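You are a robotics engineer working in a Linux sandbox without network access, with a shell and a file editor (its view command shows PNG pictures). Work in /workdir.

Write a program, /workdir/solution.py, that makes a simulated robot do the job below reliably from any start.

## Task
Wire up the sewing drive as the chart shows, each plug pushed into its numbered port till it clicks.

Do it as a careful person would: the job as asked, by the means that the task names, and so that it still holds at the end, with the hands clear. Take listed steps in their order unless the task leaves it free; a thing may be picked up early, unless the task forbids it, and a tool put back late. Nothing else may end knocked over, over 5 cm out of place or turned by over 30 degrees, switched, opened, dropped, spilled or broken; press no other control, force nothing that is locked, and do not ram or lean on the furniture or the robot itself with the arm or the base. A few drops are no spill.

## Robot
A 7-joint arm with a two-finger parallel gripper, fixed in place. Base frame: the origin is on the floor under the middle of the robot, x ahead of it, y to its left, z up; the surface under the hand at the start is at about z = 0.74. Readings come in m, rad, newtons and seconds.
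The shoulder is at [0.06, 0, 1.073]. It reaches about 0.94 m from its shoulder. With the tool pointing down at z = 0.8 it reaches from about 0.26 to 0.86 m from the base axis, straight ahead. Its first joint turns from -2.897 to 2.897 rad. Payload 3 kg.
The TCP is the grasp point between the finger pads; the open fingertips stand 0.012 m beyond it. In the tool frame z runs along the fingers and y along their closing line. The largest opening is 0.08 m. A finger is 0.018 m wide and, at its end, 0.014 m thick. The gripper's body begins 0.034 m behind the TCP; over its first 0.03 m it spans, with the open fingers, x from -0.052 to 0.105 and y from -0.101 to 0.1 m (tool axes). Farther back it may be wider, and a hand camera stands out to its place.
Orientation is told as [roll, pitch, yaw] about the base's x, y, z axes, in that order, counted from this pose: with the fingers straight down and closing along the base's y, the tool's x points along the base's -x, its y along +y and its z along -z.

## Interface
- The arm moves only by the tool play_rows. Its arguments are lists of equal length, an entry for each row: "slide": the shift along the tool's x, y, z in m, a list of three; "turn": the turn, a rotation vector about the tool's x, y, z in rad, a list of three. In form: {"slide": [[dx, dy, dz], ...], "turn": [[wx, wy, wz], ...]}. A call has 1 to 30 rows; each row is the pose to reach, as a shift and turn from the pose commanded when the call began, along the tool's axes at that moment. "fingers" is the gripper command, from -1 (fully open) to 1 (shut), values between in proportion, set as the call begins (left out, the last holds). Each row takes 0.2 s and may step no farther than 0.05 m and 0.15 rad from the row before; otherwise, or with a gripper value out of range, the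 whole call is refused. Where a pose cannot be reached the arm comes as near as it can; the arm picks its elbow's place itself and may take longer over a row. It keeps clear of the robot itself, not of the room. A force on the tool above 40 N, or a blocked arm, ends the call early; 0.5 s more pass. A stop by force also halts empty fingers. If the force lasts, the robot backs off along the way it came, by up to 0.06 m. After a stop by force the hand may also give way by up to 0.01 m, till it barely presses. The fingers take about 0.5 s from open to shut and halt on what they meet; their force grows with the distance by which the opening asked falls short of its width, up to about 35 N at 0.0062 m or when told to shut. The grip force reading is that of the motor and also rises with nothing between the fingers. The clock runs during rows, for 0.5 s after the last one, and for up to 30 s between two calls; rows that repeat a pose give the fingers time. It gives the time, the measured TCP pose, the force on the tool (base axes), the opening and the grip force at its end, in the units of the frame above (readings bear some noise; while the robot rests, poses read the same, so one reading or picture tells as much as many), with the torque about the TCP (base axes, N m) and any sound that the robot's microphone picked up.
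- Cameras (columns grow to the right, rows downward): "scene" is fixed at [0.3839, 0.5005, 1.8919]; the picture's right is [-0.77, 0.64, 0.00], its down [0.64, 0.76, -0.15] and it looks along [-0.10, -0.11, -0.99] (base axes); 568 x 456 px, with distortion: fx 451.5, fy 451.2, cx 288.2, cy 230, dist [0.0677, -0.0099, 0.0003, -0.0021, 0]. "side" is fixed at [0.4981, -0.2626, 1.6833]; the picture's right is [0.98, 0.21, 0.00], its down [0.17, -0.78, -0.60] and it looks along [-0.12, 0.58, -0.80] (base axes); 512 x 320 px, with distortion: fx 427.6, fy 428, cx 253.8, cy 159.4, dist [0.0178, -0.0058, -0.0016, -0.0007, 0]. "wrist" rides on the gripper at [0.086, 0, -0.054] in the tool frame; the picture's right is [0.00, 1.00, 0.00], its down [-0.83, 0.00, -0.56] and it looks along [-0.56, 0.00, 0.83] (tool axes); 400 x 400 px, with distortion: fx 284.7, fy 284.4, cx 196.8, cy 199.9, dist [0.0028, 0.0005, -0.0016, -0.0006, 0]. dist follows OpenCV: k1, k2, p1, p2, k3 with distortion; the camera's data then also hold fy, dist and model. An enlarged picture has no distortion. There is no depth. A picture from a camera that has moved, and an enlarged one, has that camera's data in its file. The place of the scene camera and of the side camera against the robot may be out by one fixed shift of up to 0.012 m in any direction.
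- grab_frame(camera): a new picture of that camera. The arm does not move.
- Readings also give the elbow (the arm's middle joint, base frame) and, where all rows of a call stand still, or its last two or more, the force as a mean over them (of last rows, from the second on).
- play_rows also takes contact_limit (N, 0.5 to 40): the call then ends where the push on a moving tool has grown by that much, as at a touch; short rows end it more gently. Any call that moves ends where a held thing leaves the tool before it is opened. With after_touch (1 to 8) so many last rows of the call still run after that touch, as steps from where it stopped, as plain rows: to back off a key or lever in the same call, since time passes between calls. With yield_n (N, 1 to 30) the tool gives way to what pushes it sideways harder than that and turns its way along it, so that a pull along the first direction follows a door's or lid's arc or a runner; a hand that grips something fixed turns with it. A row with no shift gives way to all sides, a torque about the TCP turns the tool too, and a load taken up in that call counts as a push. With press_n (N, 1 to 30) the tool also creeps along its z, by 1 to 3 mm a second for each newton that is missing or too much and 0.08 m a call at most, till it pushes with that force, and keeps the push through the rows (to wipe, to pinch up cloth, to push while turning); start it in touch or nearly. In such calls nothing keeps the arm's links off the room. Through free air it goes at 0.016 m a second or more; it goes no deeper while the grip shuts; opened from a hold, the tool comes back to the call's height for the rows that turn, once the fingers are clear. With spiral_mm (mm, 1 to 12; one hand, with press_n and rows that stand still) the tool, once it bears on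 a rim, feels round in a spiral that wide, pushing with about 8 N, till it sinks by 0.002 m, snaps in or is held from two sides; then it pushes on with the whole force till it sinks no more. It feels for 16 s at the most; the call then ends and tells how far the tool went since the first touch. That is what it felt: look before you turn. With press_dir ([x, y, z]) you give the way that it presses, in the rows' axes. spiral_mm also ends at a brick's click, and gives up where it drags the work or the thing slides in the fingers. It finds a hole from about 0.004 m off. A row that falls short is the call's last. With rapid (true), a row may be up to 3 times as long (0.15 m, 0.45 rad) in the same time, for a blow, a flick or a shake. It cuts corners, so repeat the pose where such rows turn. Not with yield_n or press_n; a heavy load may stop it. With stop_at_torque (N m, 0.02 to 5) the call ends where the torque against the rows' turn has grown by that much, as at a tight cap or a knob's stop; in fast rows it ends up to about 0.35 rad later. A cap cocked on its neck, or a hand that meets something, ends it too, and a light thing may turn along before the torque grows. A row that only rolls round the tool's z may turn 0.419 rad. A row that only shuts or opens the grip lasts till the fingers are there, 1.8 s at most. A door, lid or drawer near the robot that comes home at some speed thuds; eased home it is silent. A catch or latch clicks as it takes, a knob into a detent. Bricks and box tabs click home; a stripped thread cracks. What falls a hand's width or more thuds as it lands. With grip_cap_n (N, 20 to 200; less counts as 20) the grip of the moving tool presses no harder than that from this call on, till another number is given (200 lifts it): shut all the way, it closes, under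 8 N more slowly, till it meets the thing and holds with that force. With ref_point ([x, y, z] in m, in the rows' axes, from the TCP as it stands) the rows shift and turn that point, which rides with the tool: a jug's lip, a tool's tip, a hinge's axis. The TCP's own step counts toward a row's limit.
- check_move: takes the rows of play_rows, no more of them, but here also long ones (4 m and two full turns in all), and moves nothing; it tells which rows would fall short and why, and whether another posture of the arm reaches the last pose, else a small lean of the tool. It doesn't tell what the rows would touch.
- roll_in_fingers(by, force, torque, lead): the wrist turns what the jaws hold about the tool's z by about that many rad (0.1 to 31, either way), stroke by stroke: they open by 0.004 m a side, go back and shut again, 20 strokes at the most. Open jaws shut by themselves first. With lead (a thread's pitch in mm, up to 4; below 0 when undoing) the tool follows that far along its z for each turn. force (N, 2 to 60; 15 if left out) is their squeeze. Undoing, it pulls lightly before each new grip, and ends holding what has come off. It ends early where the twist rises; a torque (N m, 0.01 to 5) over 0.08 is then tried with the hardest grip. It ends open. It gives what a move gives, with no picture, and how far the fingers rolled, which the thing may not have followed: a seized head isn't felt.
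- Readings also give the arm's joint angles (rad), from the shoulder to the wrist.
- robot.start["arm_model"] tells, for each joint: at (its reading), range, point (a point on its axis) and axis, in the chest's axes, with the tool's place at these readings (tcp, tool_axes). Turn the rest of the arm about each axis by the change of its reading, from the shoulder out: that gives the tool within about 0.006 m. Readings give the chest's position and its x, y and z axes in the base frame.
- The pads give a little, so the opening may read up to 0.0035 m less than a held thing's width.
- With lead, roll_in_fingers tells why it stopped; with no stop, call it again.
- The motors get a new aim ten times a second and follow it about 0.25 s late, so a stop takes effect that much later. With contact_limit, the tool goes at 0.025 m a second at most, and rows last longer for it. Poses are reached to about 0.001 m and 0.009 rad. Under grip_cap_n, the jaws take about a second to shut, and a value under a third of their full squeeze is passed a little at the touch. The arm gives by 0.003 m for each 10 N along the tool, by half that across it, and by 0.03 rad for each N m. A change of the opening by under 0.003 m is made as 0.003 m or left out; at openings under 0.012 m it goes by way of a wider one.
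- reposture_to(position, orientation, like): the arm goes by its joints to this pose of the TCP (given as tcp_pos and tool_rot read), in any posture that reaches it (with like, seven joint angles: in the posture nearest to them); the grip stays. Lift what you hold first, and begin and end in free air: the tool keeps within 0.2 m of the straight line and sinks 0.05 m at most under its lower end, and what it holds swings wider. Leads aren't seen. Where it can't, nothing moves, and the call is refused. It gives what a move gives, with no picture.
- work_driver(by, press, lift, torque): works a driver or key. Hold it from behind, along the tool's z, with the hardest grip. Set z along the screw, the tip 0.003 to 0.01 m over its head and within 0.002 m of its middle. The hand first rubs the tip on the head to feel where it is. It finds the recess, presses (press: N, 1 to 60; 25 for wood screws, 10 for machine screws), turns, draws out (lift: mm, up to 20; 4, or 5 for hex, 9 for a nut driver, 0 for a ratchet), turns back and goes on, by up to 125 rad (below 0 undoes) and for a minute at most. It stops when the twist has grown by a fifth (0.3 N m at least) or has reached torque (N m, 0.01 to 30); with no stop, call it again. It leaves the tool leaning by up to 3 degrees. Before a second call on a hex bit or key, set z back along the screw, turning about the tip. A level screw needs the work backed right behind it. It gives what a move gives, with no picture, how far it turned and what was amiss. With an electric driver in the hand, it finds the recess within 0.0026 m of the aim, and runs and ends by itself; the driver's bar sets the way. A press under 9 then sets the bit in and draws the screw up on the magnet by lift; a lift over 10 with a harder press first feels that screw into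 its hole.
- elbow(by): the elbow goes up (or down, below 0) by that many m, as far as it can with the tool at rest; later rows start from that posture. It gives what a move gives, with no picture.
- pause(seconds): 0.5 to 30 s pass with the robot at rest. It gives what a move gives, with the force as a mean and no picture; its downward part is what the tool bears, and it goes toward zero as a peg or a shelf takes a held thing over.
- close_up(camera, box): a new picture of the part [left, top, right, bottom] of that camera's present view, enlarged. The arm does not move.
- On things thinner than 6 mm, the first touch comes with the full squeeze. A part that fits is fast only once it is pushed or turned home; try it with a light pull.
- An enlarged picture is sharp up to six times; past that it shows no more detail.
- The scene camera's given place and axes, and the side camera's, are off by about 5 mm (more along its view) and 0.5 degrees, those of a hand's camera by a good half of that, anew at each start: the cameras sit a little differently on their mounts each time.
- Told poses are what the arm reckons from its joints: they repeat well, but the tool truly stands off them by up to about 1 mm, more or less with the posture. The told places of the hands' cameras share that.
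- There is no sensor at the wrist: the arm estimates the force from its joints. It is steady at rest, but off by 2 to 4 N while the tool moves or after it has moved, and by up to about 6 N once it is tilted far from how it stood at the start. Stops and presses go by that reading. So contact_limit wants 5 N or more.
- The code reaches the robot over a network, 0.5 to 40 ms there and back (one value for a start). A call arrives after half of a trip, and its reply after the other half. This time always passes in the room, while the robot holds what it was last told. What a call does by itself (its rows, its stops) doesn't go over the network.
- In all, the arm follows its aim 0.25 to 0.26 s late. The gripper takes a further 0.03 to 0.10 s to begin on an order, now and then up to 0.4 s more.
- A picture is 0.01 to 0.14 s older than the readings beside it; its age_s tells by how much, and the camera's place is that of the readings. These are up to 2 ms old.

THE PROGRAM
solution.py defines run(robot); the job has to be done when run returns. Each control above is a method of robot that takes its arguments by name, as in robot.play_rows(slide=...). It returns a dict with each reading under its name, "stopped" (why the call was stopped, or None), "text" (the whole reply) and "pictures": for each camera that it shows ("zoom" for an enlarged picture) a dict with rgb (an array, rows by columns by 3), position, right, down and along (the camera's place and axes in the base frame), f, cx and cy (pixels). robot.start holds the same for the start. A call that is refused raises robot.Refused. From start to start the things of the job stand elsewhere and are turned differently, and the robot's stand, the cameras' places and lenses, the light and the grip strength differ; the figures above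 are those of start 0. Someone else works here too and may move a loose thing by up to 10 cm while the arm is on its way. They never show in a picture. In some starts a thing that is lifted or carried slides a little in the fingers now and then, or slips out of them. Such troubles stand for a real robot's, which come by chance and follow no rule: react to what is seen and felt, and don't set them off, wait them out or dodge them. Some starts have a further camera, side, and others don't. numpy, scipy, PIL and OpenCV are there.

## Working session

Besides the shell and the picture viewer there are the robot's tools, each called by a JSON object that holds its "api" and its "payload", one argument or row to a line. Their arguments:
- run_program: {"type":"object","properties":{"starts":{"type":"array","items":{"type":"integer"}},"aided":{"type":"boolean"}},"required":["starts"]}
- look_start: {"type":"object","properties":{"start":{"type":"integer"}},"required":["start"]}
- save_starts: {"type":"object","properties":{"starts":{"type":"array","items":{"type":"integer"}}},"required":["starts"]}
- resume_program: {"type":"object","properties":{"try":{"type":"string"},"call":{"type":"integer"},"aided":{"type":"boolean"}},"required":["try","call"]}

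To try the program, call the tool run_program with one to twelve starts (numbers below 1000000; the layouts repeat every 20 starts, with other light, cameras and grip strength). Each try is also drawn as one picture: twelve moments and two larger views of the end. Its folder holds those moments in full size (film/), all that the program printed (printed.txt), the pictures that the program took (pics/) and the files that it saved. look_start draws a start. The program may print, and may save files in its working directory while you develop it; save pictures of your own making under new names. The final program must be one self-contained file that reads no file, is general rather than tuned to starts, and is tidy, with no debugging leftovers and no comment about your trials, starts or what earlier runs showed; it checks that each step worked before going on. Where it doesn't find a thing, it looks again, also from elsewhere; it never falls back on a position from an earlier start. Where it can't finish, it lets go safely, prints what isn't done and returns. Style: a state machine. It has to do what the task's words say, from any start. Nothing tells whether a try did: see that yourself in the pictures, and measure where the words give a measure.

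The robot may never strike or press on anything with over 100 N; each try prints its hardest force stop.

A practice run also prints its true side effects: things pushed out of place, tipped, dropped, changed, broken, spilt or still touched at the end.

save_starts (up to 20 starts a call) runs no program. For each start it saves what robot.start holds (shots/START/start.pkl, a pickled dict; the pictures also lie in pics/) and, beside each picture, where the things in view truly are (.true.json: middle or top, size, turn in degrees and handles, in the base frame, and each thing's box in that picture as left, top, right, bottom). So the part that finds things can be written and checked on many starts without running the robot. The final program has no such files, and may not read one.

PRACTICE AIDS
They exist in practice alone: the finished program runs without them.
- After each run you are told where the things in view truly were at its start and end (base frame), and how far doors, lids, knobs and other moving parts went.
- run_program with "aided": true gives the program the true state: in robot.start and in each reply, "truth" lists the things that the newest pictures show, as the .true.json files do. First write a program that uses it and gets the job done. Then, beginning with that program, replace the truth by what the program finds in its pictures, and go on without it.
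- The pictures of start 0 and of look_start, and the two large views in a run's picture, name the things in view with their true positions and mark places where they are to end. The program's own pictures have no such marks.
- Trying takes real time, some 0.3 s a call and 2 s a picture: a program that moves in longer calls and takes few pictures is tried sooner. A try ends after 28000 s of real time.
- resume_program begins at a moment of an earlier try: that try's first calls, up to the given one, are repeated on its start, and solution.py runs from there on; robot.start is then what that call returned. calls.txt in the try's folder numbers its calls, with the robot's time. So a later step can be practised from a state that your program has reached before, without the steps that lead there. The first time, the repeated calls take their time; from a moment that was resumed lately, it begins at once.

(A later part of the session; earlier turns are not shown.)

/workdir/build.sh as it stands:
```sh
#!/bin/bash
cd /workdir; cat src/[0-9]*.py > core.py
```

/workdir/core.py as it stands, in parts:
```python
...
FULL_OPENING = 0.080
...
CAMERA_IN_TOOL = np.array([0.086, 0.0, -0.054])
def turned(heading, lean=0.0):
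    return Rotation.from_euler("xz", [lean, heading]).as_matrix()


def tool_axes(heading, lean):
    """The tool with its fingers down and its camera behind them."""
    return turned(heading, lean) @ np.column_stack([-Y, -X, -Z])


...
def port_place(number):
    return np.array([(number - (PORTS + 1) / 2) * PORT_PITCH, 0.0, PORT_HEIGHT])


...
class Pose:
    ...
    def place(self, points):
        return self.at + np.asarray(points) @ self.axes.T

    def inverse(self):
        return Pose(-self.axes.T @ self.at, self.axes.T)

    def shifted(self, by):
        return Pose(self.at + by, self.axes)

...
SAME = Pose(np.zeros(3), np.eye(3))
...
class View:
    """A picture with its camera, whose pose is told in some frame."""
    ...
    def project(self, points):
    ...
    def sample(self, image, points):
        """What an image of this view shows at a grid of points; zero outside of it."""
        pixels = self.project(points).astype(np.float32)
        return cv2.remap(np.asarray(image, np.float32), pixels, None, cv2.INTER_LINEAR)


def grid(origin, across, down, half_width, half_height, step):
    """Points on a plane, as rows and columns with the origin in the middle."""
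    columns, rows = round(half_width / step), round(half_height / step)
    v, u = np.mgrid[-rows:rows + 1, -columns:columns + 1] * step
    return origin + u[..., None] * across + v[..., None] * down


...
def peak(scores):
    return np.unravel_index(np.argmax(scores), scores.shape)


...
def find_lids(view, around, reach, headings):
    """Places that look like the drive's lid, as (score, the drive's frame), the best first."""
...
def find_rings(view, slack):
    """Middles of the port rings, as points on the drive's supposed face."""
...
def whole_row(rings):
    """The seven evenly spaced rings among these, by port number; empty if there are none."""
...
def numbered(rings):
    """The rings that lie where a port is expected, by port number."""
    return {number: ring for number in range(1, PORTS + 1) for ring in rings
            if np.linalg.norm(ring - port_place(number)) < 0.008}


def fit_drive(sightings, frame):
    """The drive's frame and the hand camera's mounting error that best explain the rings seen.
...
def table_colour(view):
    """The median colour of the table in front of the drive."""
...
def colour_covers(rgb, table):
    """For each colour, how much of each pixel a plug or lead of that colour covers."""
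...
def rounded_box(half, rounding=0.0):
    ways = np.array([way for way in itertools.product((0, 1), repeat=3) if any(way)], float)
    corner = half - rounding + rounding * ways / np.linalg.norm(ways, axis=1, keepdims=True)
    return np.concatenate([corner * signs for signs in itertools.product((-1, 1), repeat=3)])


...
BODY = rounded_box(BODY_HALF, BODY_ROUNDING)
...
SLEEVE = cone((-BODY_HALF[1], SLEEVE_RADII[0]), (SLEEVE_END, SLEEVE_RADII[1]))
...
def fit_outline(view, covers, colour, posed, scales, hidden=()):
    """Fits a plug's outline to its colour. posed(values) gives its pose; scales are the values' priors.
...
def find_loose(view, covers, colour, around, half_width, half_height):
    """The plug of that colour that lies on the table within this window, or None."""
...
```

```bash
cd /workdir; cat > src/70_arm.py <<'EOF'
# ---------------------------------------------------------------- the arm

class Arm:
    """Moves the tool and looks through the hand's camera, in the drive's frame."""

    def __init__(self, robot):
        self.robot = robot
        self.reading = robot.start
        self.frame = SAME
        self.mount = SAME

    @property
    def pose(self):
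        axes = Rotation.from_euler("xyz", self.reading["tool_rot"]).as_matrix() @ np.diag([-1.0, 1.0, -1.0])
        return self.frame.inverse() @ Pose(np.array(self.reading["tcp_pos"]), axes)

    @property
    def force(self):
        return self.frame.axes.T @ self.reading["wrist_force"]

    @property
    def opening(self):
        return self.reading["width"]

    @property
    def clicked(self):
        heard = [line for line in self.reading["text"].splitlines() if line.startswith("heard")]
        return any("snap" in line or "click" in line for line in heard)

    def move(self, *targets, step=0.035, rest=1, opening=None, **options):
        """Goes through these poses on straight lines. Tells whether it was not stopped."""
        origin = self.pose
        path, last = [], origin
        for target in targets:
            shift = target.at - last.at
            turn = Rotation.from_matrix(last.axes.T @ target.axes).as_rotvec()
            count = int(np.ceil(max(np.linalg.norm(shift) / step, np.linalg.norm(turn) / 0.12, 1)))
            path += [Pose(last.at + share * shift, last.axes @ Rotation.from_rotvec(share * turn).as_matrix())
                     for share in np.arange(1, count + 1) / count]
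            path += [target] * rest
            last = target
        if opening is not None:
            options["fingers"] = float(1 - 2 * opening / FULL_OPENING)
        while path:
            rows = [origin.inverse() @ pose for pose in path[:30]]
            origin, path = path[len(rows) - 1], path[30:]
            self.reading = self.robot.play_rows(
                slide=[row.at.tolist() for row in rows],
                turn=[Rotation.from_matrix(row.axes).as_rotvec().tolist() for row in rows], **options)
            if self.reading["stopped"]:
                return False
        return True

    def settle(self, target):
        """Takes out what is left of the distance to a pose nearby."""
        for _ in range(2):
            if np.linalg.norm(target.at - self.pose.at) > 0.0005:
                self.move(target, rest=0)

    def grip(self, opening):
        self.move(self.pose, rest=2, opening=opening)

    def look(self):
        return View(self.robot.grab_frame(camera="wrist")["pictures"]["wrist"], self.frame, self.mount)

    def look_closely(self, view, points):
        """An enlarged picture of the part of a view that holds these points."""
        pixels = view.project(points)
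        size = view.rgb.shape[0]
        half = min(np.ptp(pixels, axis=0).max() / 2, size / 2 - 1)
        middle = np.clip((pixels.min(axis=0) + pixels.max(axis=0)) / 2, half, size - half - 1)
        box = [int(value) for value in (*(middle - half), *(middle + half))]
        return View(self.robot.close_up(camera="wrist", box=box)["pictures"]["zoom"], self.frame, self.mount)


def over(x, y, height, heading=0.0):
    """The tool's pose from which the hand's camera looks down on this spot from that height."""
    axes = tool_axes(heading, np.radians(-20))
    return Pose(np.array([x, y, height]) - axes @ CAMERA_IN_TOOL, axes)


EOF
./build.sh; cat > devlog.py <<'EOF'
import pickle
class Tap:
    def __init__(s,robot):
        s._r=robot; s.start=robot.start; s.Refused=robot.Refused; s.log=[('start',{},robot.start)]; s.truth=None
    def __getattr__(s,n):
        f=getattr(s._r,n)
        def g(**kw):
            r=f(**kw); s.log.append((n,kw,r))
            if r.get('pictures') and 'truth' in r: s.truth=r['truth']
            return r
        return g
    def true_plug(s,c,frame):
        T=s.truth['things'] if isinstance(s.truth,dict) else s.truth
        for t in T or []:
            if t['name']==c+' plug': return frame.inverse()@Pose(np.array(t['centre']),turned(np.radians(t['yaw'])))
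def fmt(p): return 'None' if p is None else '(%.1f %.1f %.1f h%.1f)'%(*(p.at*1e3),np.degrees(p.heading))
EOF
cat > exp1.py <<'EOF'
ORDER=['green','purple','white','orange','blue','yellow','red']
PORT=dict(red=1,green=2,purple=3,yellow=4,white=5,orange=6,blue=7)
def run(robot):
    robot=Tap(robot); a=Arm(robot); pics=[]
    out=open('out.txt','w')
    def say(*x): print(*x,file=out,flush=True)
    def st(tag): say('   ',tag,np.round(a.pose.at*1e3,1),'F',a.force.round(1),a.opening,'CLICK' if a.clicked else '',(a.reading['stopped'] or '')[:40])
    def keep(tag,v): pics.append((tag,v.picture,a.frame.at,a.frame.axes,a.mount.at,a.mount.axes,a.pose.at,a.pose.axes,robot.truth)); return v
    try:
        a.frame=find_lids(View(robot.start['pictures']['scene']),(0,0),1.0,np.radians(np.arange(0,360,5)))[0][1]
        P=Pose(np.array([0,-.09,.23]),tool_axes(0,0))
        a.move(Pose(np.array([0,-.09,a.pose.at[2]]),P.axes),P)
        v=a.look(); s,f=find_lids(View(v.picture),a.frame.at,.25,a.frame.heading+np.radians(np.arange(-9,10,1.5)))[0]; say('lid',s); a.frame=f
        v=View(v.picture,a.frame); row=whole_row(find_rings(v,.025)); S=[]
        for k,(x,y,z,h,l) in enumerate([(0,0,0,0,0),(.04,-.06,.16,40,0),(-.04,-.06,.16,-40,0),(0,-.07,.12,0,25)]):
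            if k:
                a.move(Pose(np.array([x,y,z]),tool_axes(np.radians(h),np.radians(l)))); v=a.look(); row=numbered(find_rings(v,.01))
            S.append((v.picture,np.array([port_place(n) for n in row]),v.project(np.array(list(row.values())))))
            a.frame,a.mount,e=fit_drive(S,a.frame)
        say('drive',fmt(a.frame),'mount',fmt(a.mount),e)
        for c in ORDER+[None]:
            a.move(over(0,-.12,.36),opening=.08); v=keep('over',a.look()); table=table_colour(v); cv=colour_covers(v.rgb,table)
            if c is None: break
            p=find_loose(v,cv,c,(0,-.12),.25,.12); say(c,'far',fmt(p),'true',fmt(robot.true_plug(c,a.frame)))
            a.move(over(*p.at[:2],.18,p.heading)); v=keep('near',a.look()); cv=colour_covers(v.rgb,table)
            p=find_loose(v,cv,c,p.at,.06,.06); say(c,'near',fmt(p))
            G=p@Pose(np.array([0,-.003,.0075]),tool_axes(0,np.radians(12)))
            a.move(G.shifted(.06*Z),opening=.022); a.settle(G.shifted(.06*Z))
            ok=a.move(G,step=.005,rest=0,contact_limit=7); st('down')
            if not ok: a.move(G.shifted(.06*Z)); continue
            a.grip(0); st('shut'); t=a.pose
            held=G.inverse()@p
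            v=keep('shut',a.look())
            home=Pose(port_place(PORT[c])-.012*Y,np.eye(3))@held.inverse()
            home.at[2]+=t.at[2]-G.at[2]
            pre=home.shifted(-.018*Y)
            a.move(G.shifted(.065*Z),pre.shifted(.033*Z-.005*Y),step=.025); st('across')
            a.move(pre,step=.01); a.settle(pre); st('pre')
            v=keep('pre',a.look()); keep('zoom',a.look_closely(v,(a.pose@held).place(rounded_box(np.array([.022,.02,.018])))))
            say('    true',fmt(robot.true_plug(c,a.frame)))
            a.move(home.shifted(.003*Y),step=.001,rest=2,contact_limit=22); st('push')
            if not a.clicked:
                a.move(a.pose.shifted(.002*Y),step=.001,rest=2); st('more')
            a.move(a.pose.shifted(.00015*a.force),rest=1); st('relax')
            a.grip(.021); a.move(a.pose.shifted(.04*Z),step=.015); st('up')
            keep('done',a.look()); say('    true',fmt(robot.true_plug(c,a.frame)))
    finally: pickle.dump(pics,open('pics.pkl','wb'))
EOF
cat core.py devlog.py exp1.py > solution.py
```

```text
(no output)
```

{"api": "run_program", "payload": {
  "starts": [0],
  "aided": true
}}

```text
start 0: the program ran to its end; ended at 177 s after 133 calls; force stops 0; side effects: none; picture: runs/007_start0/film.png
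truly, at the start (base frame, m): red lead middle [0.208, 0.522, 0.744]; red plug middle [0.265, 0.504, 0.748], turned -52.0 degrees; yellow lead middle [0.2, 0.504, 0.744]; yellow plug middle [0.328, 0.488, 0.748], turned -52.0 degrees; green lead middle [0.168, 0.49, 0.743]; green plug middle [0.348, 0.445, 0.748], turned -42.0 degrees; white lead middle [0.137, 0.481, 0.743]; white plug middle [0.378, 0.388, 0.748], turned -53.0 degrees; blue lead middle [0.503, 0.232, 0.744]; blue plug middle [0.484, 0.3, 0.748], turned -46.0 degrees; orange lead middle [0.509, 0.182, 0.743]; orange plug middle [0.469, 0.336, 0.748], turned -46.0 degrees; purple lead middle [0.508, 0.142, 0.743]; purple plug middle [0.445, 0.366, 0.748], turned -38.0 degrees; wiring chart middle [0.592, 0.592, 0.873], turned -44.0 degrees
truly, at the end (base frame, m): red lead middle [0.271, 0.503, 0.756]; red plug middle [0.364, 0.512, 0.78], turned -45.0 degrees; yellow lead middle [0.28, 0.473, 0.753]; yellow plug middle [0.438, 0.438, 0.78], turned -45.0 degrees; green lead middle [0.187, 0.508, 0.748]; green plug middle [0.389, 0.488, 0.78], turned -45.0 degrees; white lead middle [0.137, 0.481, 0.743]; white plug middle [0.378, 0.388, 0.748], turned -53.0 degrees; blue lead middle [0.504, 0.27, 0.756]; blue plug middle [0.512, 0.364, 0.78], turned -45.0 degrees; orange lead middle [0.508, 0.217, 0.751]; orange plug middle [0.488, 0.389, 0.78], turned -45.0 degrees; purple lead middle [0.488, 0.21, 0.747]; purple plug middle [0.413, 0.463, 0.779], turned -45.0 degrees; wiring chart middle [0.592, 0.592, 0.873], turned -44.0 degrees
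```

```bash
cd /workdir; R=$(ls -d runs/* | tail -1); cat $R/out.txt; cat > mont.py <<'EOF'
import pickle,sys,cv2,numpy as np
def mont(ims,n,f='v/a.png'):
    while len(ims)%n: ims.append(ims[0]*0)
    cv2.imwrite(f,np.vstack([np.hstack(ims[i:i+n]) for i in range(0,len(ims),n)])[:,:,::-1])
if __name__=='__main__':
    L=pickle.load(open(sys.argv[1]+'/pics.pkl','rb'))
    ims=[cv2.resize(l[1]['rgb'][::-1,::-1],(400,400)) for l in L if l[0] in sys.argv[2].split(',')]
    mont(ims,4)
EOF
python3 mont.py $R over
```

```text
lid 0.708285927772522
drive (446.5 446.3 739.4 h-44.7) mount (-1.2 1.6 -4.9 h-0.1) 0.09879785326421697
green far (-69.4 -70.5 8.0 h4.1) true (-69.1 -70.3 8.6 h2.7)
green near (-68.6 -70.3 8.0 h2.9)
    down [-69.2 -73.7  15.1] F [-2.4 -0.3  0.3] 0.0217  
    shut [-69.2 -73.7  15.1] F [-2.1 -0.3  0.2] 0.0152  
    across [-69.8 -38.   80.2] F [0.  0.6 1.1] 0.0152  
    pre [-69.8 -33.   47.1] F [-1.1 -0.8  1.2] 0.0152  
    true (-70.3 -29.2 40.6 h-0.3)
    push [-69.8 -15.1  46.8] F [ -0.1 -10.3   2.9] 0.0152 CLICK 
    relax [-69.8 -15.1  46.8] F [ 1.  -6.2  0. ] 0.0152  
    up [-70.  -13.9  87. ] F [-0.6  0.2  0.3] 0.0213  
    true (-70.2 -10.8 40.6 h-0.3)
purple far (56.0 -57.5 8.0 h6.6) true (55.4 -58.2 8.6 h6.7)
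purple near (56.3 -58.2 8.0 h6.9)
    down [ 56.3 -60.5  15. ] F [-0.1 -0.1  1.9] 0.022  
    shut [ 56.4 -60.6  15.3] F [-0.1  0.1  1.5] 0.0152  
    across [-34.7 -38.6  81.4] F [-2.1 -0.9  0.9] 0.0152  
    pre [-34. -33.  47.] F [ 0.5 -0.1 -1.1] 0.0152  
    true (-34.2 -30.1 40.6 h0.7)
    push [-34.9 -14.9  47.2] F [  1.7 -12.8   3.6] 0.0152 CLICK 
    relax [-34.9 -14.9  47.2] F [ 1.  -6.9 -0.3] 0.0152  
    up [-35.2 -14.   87.5] F [ 0.7  0.1 -0.6] 0.0213  
    true (-35.6 -11.7 40.6 h0.7)
white far (-7.7 -89.7 8.0 h-7.2) true (-7.7 -89.7 8.6 h-8.3)
white near (-7.4 -90.4 8.0 h-7.1)
    down [ -8.  -92.7  18. ] F [ 1.3 -0.4  3.2] 0.022  stopped in row 13: the force on the tool
orange far (94.0 -62.8 8.0 h-2.4) true (93.6 -62.6 8.6 h-2.3)
orange near (94.1 -62.8 8.0 h-1.7)
    down [ 94.6 -65.9  15.5] F [-0.7  0.7  1.5] 0.022  
    shut [ 94.6 -65.9  15.5] F [-0.8  0.6  1.5] 0.0152  
    across [ 69.8 -37.9  80.5] F [-0.9 -0.2 -1.2] 0.0152  
    pre [ 69.7 -32.6  47.8] F [-1.9  0.6  0.6] 0.0152  
    true (69.7 -28.5 41.6 h-0.3)
    push [ 70.  -15.7  47.5] F [ -0.9 -11.7   0.9] 0.0152 CLICK 
    relax [ 70.  -15.7  47.5] F [-1.5 -7.6 -0.1] 0.0152  
    up [ 70.1 -14.1  88.4] F [0.1 0.6 0.8] 0.0213  
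    true (69.8 -11.6 40.6 h-0.3)
blue far (129.6 -77.0 8.0 h-2.5) true (129.6 -77.6 8.6 h-1.3)
blue near (129.8 -77.4 8.0 h-1.3)
    down [129.3 -80.5  15.6] F [0.8 1.2 2.1] 0.0217  
    shut [129.3 -80.5  15.5] F [0.8 1.2 2.1] 0.0152  
    across [104.9 -37.9  80.2] F [ 0.3 -1.1 -0.5] 0.0152  
    pre [105.3 -33.3  47.4] F [-0.1 -0.7  1.1] 0.0152  
    true (105.8 -29.4 40.6 h-0.3)
    push [104.6 -15.8  47.4] F [  1.3 -12.9   1.5] 0.0152 CLICK 
    relax [104.6 -15.8  47.4] F [ 1.2 -9.9  0.7] 0.0152  
    up [105.4 -13.2  87.7] F [ 0.1  0.1 -0.4] 0.0213  
    true (104.4 -12.4 40.6 h-0.3)
yellow far (-113.3 -54.8 8.0 h-5.3) true (-113.6 -53.8 8.6 h-7.3)
yellow near (-112.4 -54.0 8.0 h-6.6)
    down [-113.1  -56.8   16.4] F [0.9 0.2 1. ] 0.0224  
    shut [-113.1  -56.9   16.3] F [ 0.6 -0.1  0.9] 0.0152  
    across [  0.9 -38.6  80.9] F [-0.5 -1.5  1.3] 0.0152  
    pre [ -0.1 -32.8  48.6] F [1.1 1.  0.4] 0.0152  
    true (0.4 -29.6 41.6 h-0.3)
    push [ -0.1 -15.   47.9] F [  2.2 -10.1   1.9] 0.0152 CLICK 
    relax [ -0.1 -15.   47.9] F [ 1.9 -6.2 -1.1] 0.0152  
    up [  0.2 -13.8  89. ] F [-0.1  0.1  0.8] 0.0213  
    true (-0.2 -11.9 40.6 h-0.3)
red far (-168.3 -87.3 8.0 h2.6) true (-168.2 -85.3 8.6 h1.7)
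red near (-167.4 -86.4 8.0 h2.0)
    down [-167.1  -89.6   15.6] F [0.7 0.8 1. ] 0.0217  
    shut [-167.6  -89.9   15.2] F [0.6 1.3 0.5] 0.0152  
    across [-103.9  -37.9   80.5] F [-1.4 -1.6 -0.2] 0.0152  
    pre [-105.   -33.3   47.6] F [-0.4 -0.6 -0.6] 0.0152  
    true (-105.0 -29.8 41.6 h-0.3)
    push [-105.1  -15.3   47.1] F [ -0.8 -11.5   2.6] 0.0152 CLICK 
    relax [-105.1  -15.3   47. ] F [ 0.3 -8.7  2. ] 0.0152  
    up [-105.3  -13.5   87.4] F [-0.8  1.7  0.9] 0.0213  
    true (-104.9 -11.4 40.6 h-0.3)
```

View /workdir/v/a.png

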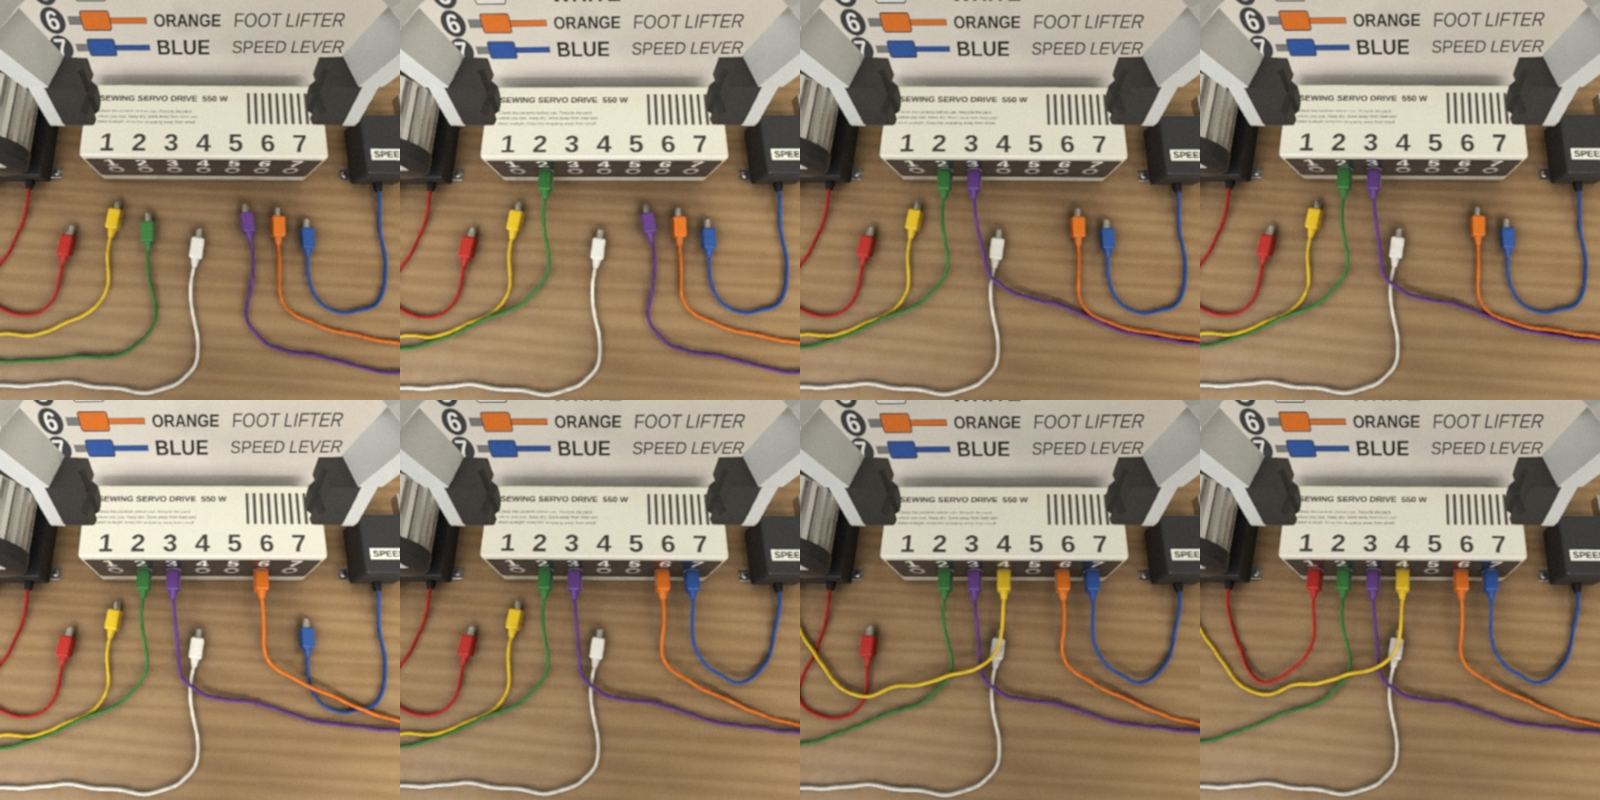

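```bash
cd /workdir; python3 mont.py runs/007_start0 zoom,done
```

```text
(no output)
```

View /workdir/v/a.png

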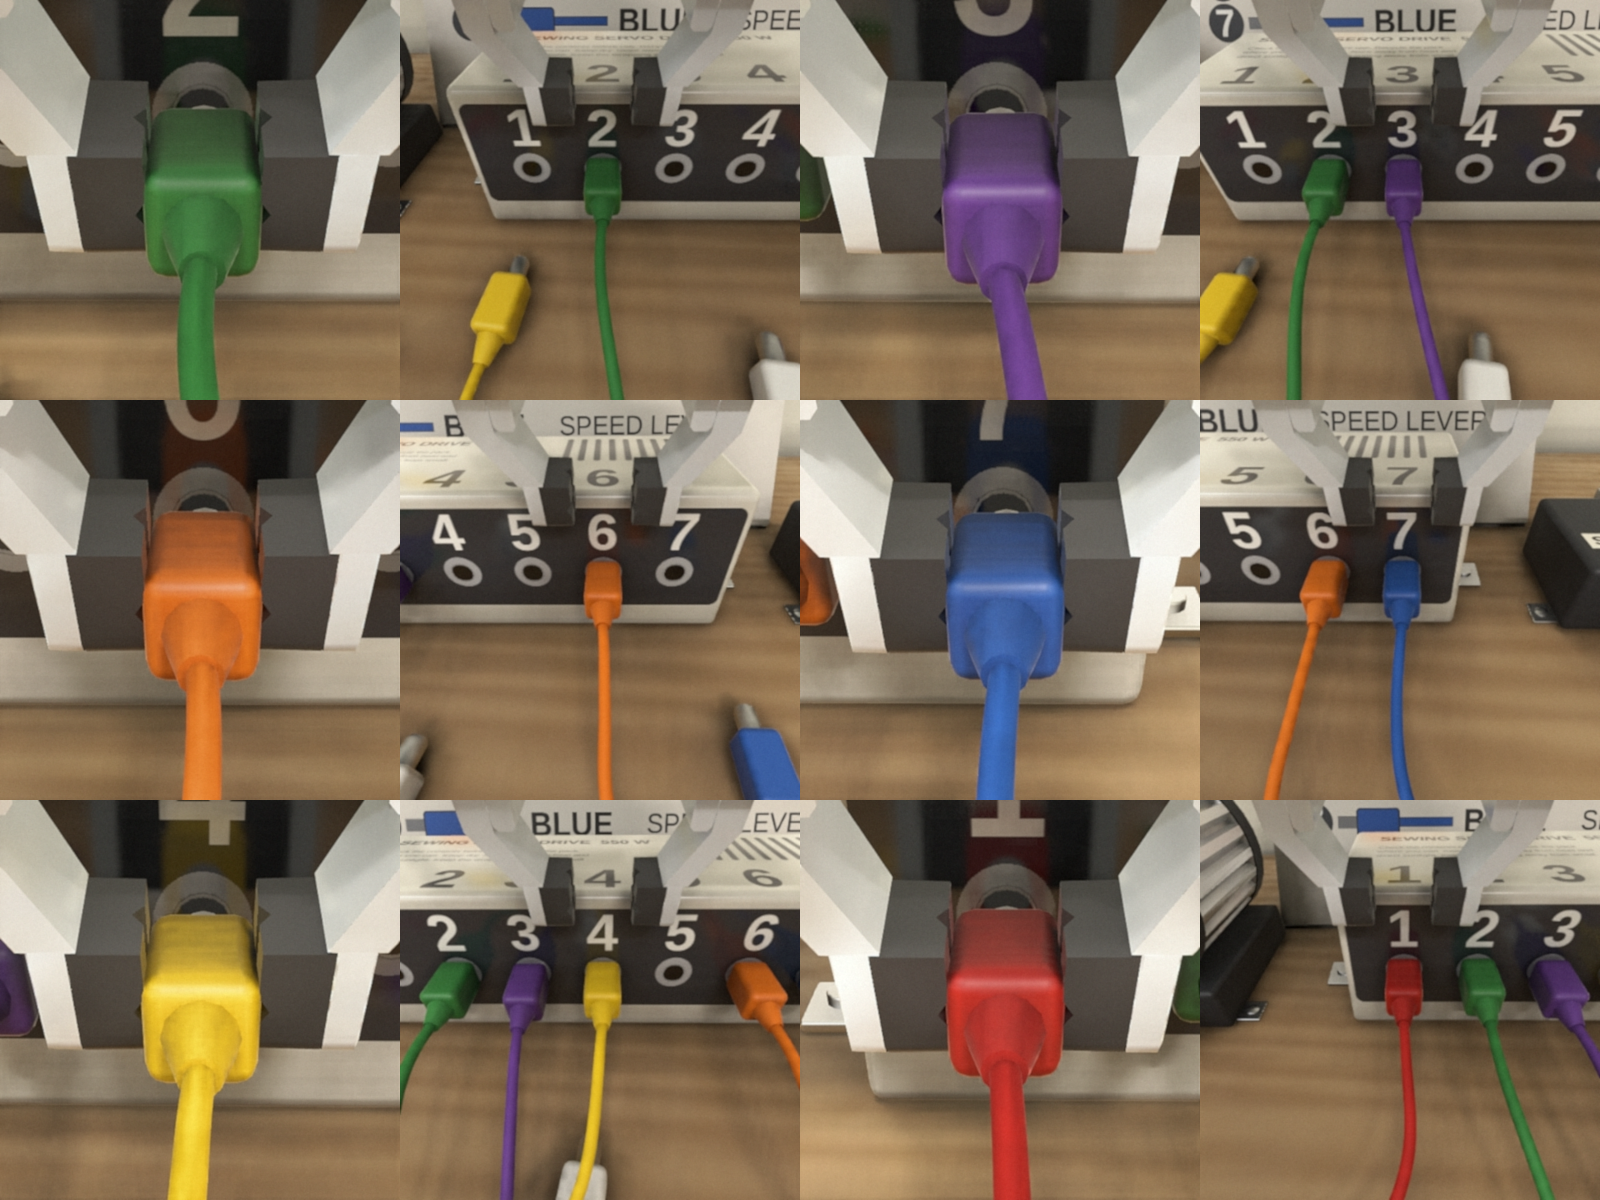

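```bash
cd /workdir; cat > dev.py <<'EOF'
from core import *
import core,pickle,glob,sys,time
from mont import mont
np.set_printoptions(suppress=True,linewidth=200,precision=1)
def fmt(p): return 'None' if p is None else '(%.1f %.1f %.1f h%.1f l%.1f)'%(*(p.at*1e3),np.degrees(p.heading),np.degrees(np.arcsin(p.axes[2,1])))
def load(run):
    out=[]
    for tag,pic,fa,fx,ma,mx,pa,px,tr in pickle.load(open(run+'/pics.pkl','rb')):
        v=View(pic,Pose(fa,fx),Pose(ma,mx)); v.tag=tag; v.tool=Pose(pa,px); v.frame=Pose(fa,fx); v.truth=tr; out.append(v)
    return out
def true_plug(v,c):
    T=v.truth['things'] if isinstance(v.truth,dict) else v.truth
    for t in T or []:
        if t['name']==c+' plug': return v.frame.inverse()@Pose(np.array(t['centre']),turned(np.radians(t['yaw'])))
EOF
cat > t3.py <<'EOF'
from dev import *
V=load('runs/007_start0')
ov=[v for v in V if v.tag=='over'][-1]; table=table_colour(ov)
dn=[v for v in V if v.tag=='done']
for c in ['green','purple','orange','blue','yellow','red']:
    vs=[ov]+dn[['green','purple','orange','blue','yellow','red'].index(c):]
    cs=[cv2.GaussianBlur(colour_covers(v.rgb,table)[c],(0,0),1.5) for v in vs]
    s=c
    for y in np.arange(-.04,-.12,-.01):
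        P=grid(np.array([0,y,.025]),X,Z,.15,.025,.0005)
        num=sum(v.sample(k,P) for v,k in zip(vs,cs)); n=sum(v.sample(k*0+1,P) for v,k in zip(vs,cs))
        sc=num/(n+.5)*(n>1.9); b=peak(sc); s+=' y%d:(%.0f,%.0f)'%(round(y*1e3),P[b][0]*1e3,P[b][2]*1e3)
    print(s)
ims=[]
for v,c in zip([v for v in V if v.tag=='zoom'],['green','purple','orange','blue','yellow','red']):
    g=v.tool@Pose(np.array([0,-.003,.0075]),tool_axes(0,np.radians(12))).inverse()
    p,m=fit_outline(v,colour_covers(v.rgb,table),c,lambda x:g@Pose(x[:3],turned(0,x[3])),np.array([.002,.005,.005,.2]))
    print(c,fmt(g.inverse()@p),m,fmt(p),fmt(true_plug(v,c)))
    im=v.rgb.copy()
    for sh in (BODY,SLEEVE): cv2.polylines(im,[cv2.convexHull(v.project(p.place(sh)).astype(np.float32)*16).astype(int)],True,(0,255,255),1,cv2.LINE_AA,4)
    ims.append(im[::-1,::-1][80:320,80:320].repeat(2,0).repeat(2,1))
mont(ims,3)
EOF
python3 t3.py
```

```text
green y-40:(-70,40) y-50:(-70,41) y-60:(-70,39) y-70:(-68,38) y-80:(-67,34) y-90:(-65,31) y-100:(-150,0) y-110:(-150,0)
purple y-40:(-34,40) y-50:(-33,39) y-60:(-32,38) y-70:(-30,39) y-80:(-28,38) y-90:(-26,38) y-100:(-150,0) y-110:(-150,0)
orange y-40:(70,40) y-50:(70,39) y-60:(70,37) y-70:(70,36) y-80:(70,34) y-90:(70,33) y-100:(-150,0) y-110:(-150,0)
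blue y-40:(104,40) y-50:(104,37) y-60:(104,36) y-70:(104,34) y-80:(104,30) y-90:(106,30) y-100:(-150,0) y-110:(-150,0)
yellow y-40:(0,50) y-50:(-1,38) y-60:(-2,9) y-70:(-2,48) y-80:(-2,50) y-90:(-6,33) y-100:(-150,0) y-110:(-150,0)
red y-40:(-104,44) y-50:(-104,42) y-60:(-103,37) y-70:(-102,37) y-80:(-103,34) y-90:(-106,30) y-100:(-150,0) y-110:(-150,0)
green (0.3 3.6 -1.0 h0.0 l-1.3) 0.046945986875315496 (-69.5 -26.3 38.6 h0.1 l-1.1) (-70.3 -29.2 40.6 h-0.3 l0.0)
purple (0.3 1.6 -0.8 h0.0 l-1.3) 0.04450895016932753 (-33.7 -28.4 38.7 h0.0 l-1.2) (-34.2 -30.1 40.6 h0.7 l0.0)
orange (0.4 4.4 -2.6 h0.0 l-2.5) 0.08684070324986681 (70.1 -25.3 37.7 h-0.1 l-2.6) (69.7 -28.5 41.6 h-0.3 l0.0)
blue (0.7 0.4 0.9 h0.0 l-6.6) 0.02214022140221402 (105.9 -29.9 40.8 h0.1 l-6.4) (105.8 -29.4 40.6 h-0.3 l0.0)
yellow (0.2 4.1 -2.6 h0.0 l-1.3) 0.07105538140020899 (0.1 -25.6 38.5 h0.1 l-1.1) (0.4 -29.6 41.6 h-0.3 l0.0)
red (0.6 4.5 -2.5 h0.0 l-6.5) 0.1255862428348098 (-104.4 -25.8 37.6 h-0.0 l-6.5) (-105.0 -29.8 41.6 h-0.3 l0.0)
```

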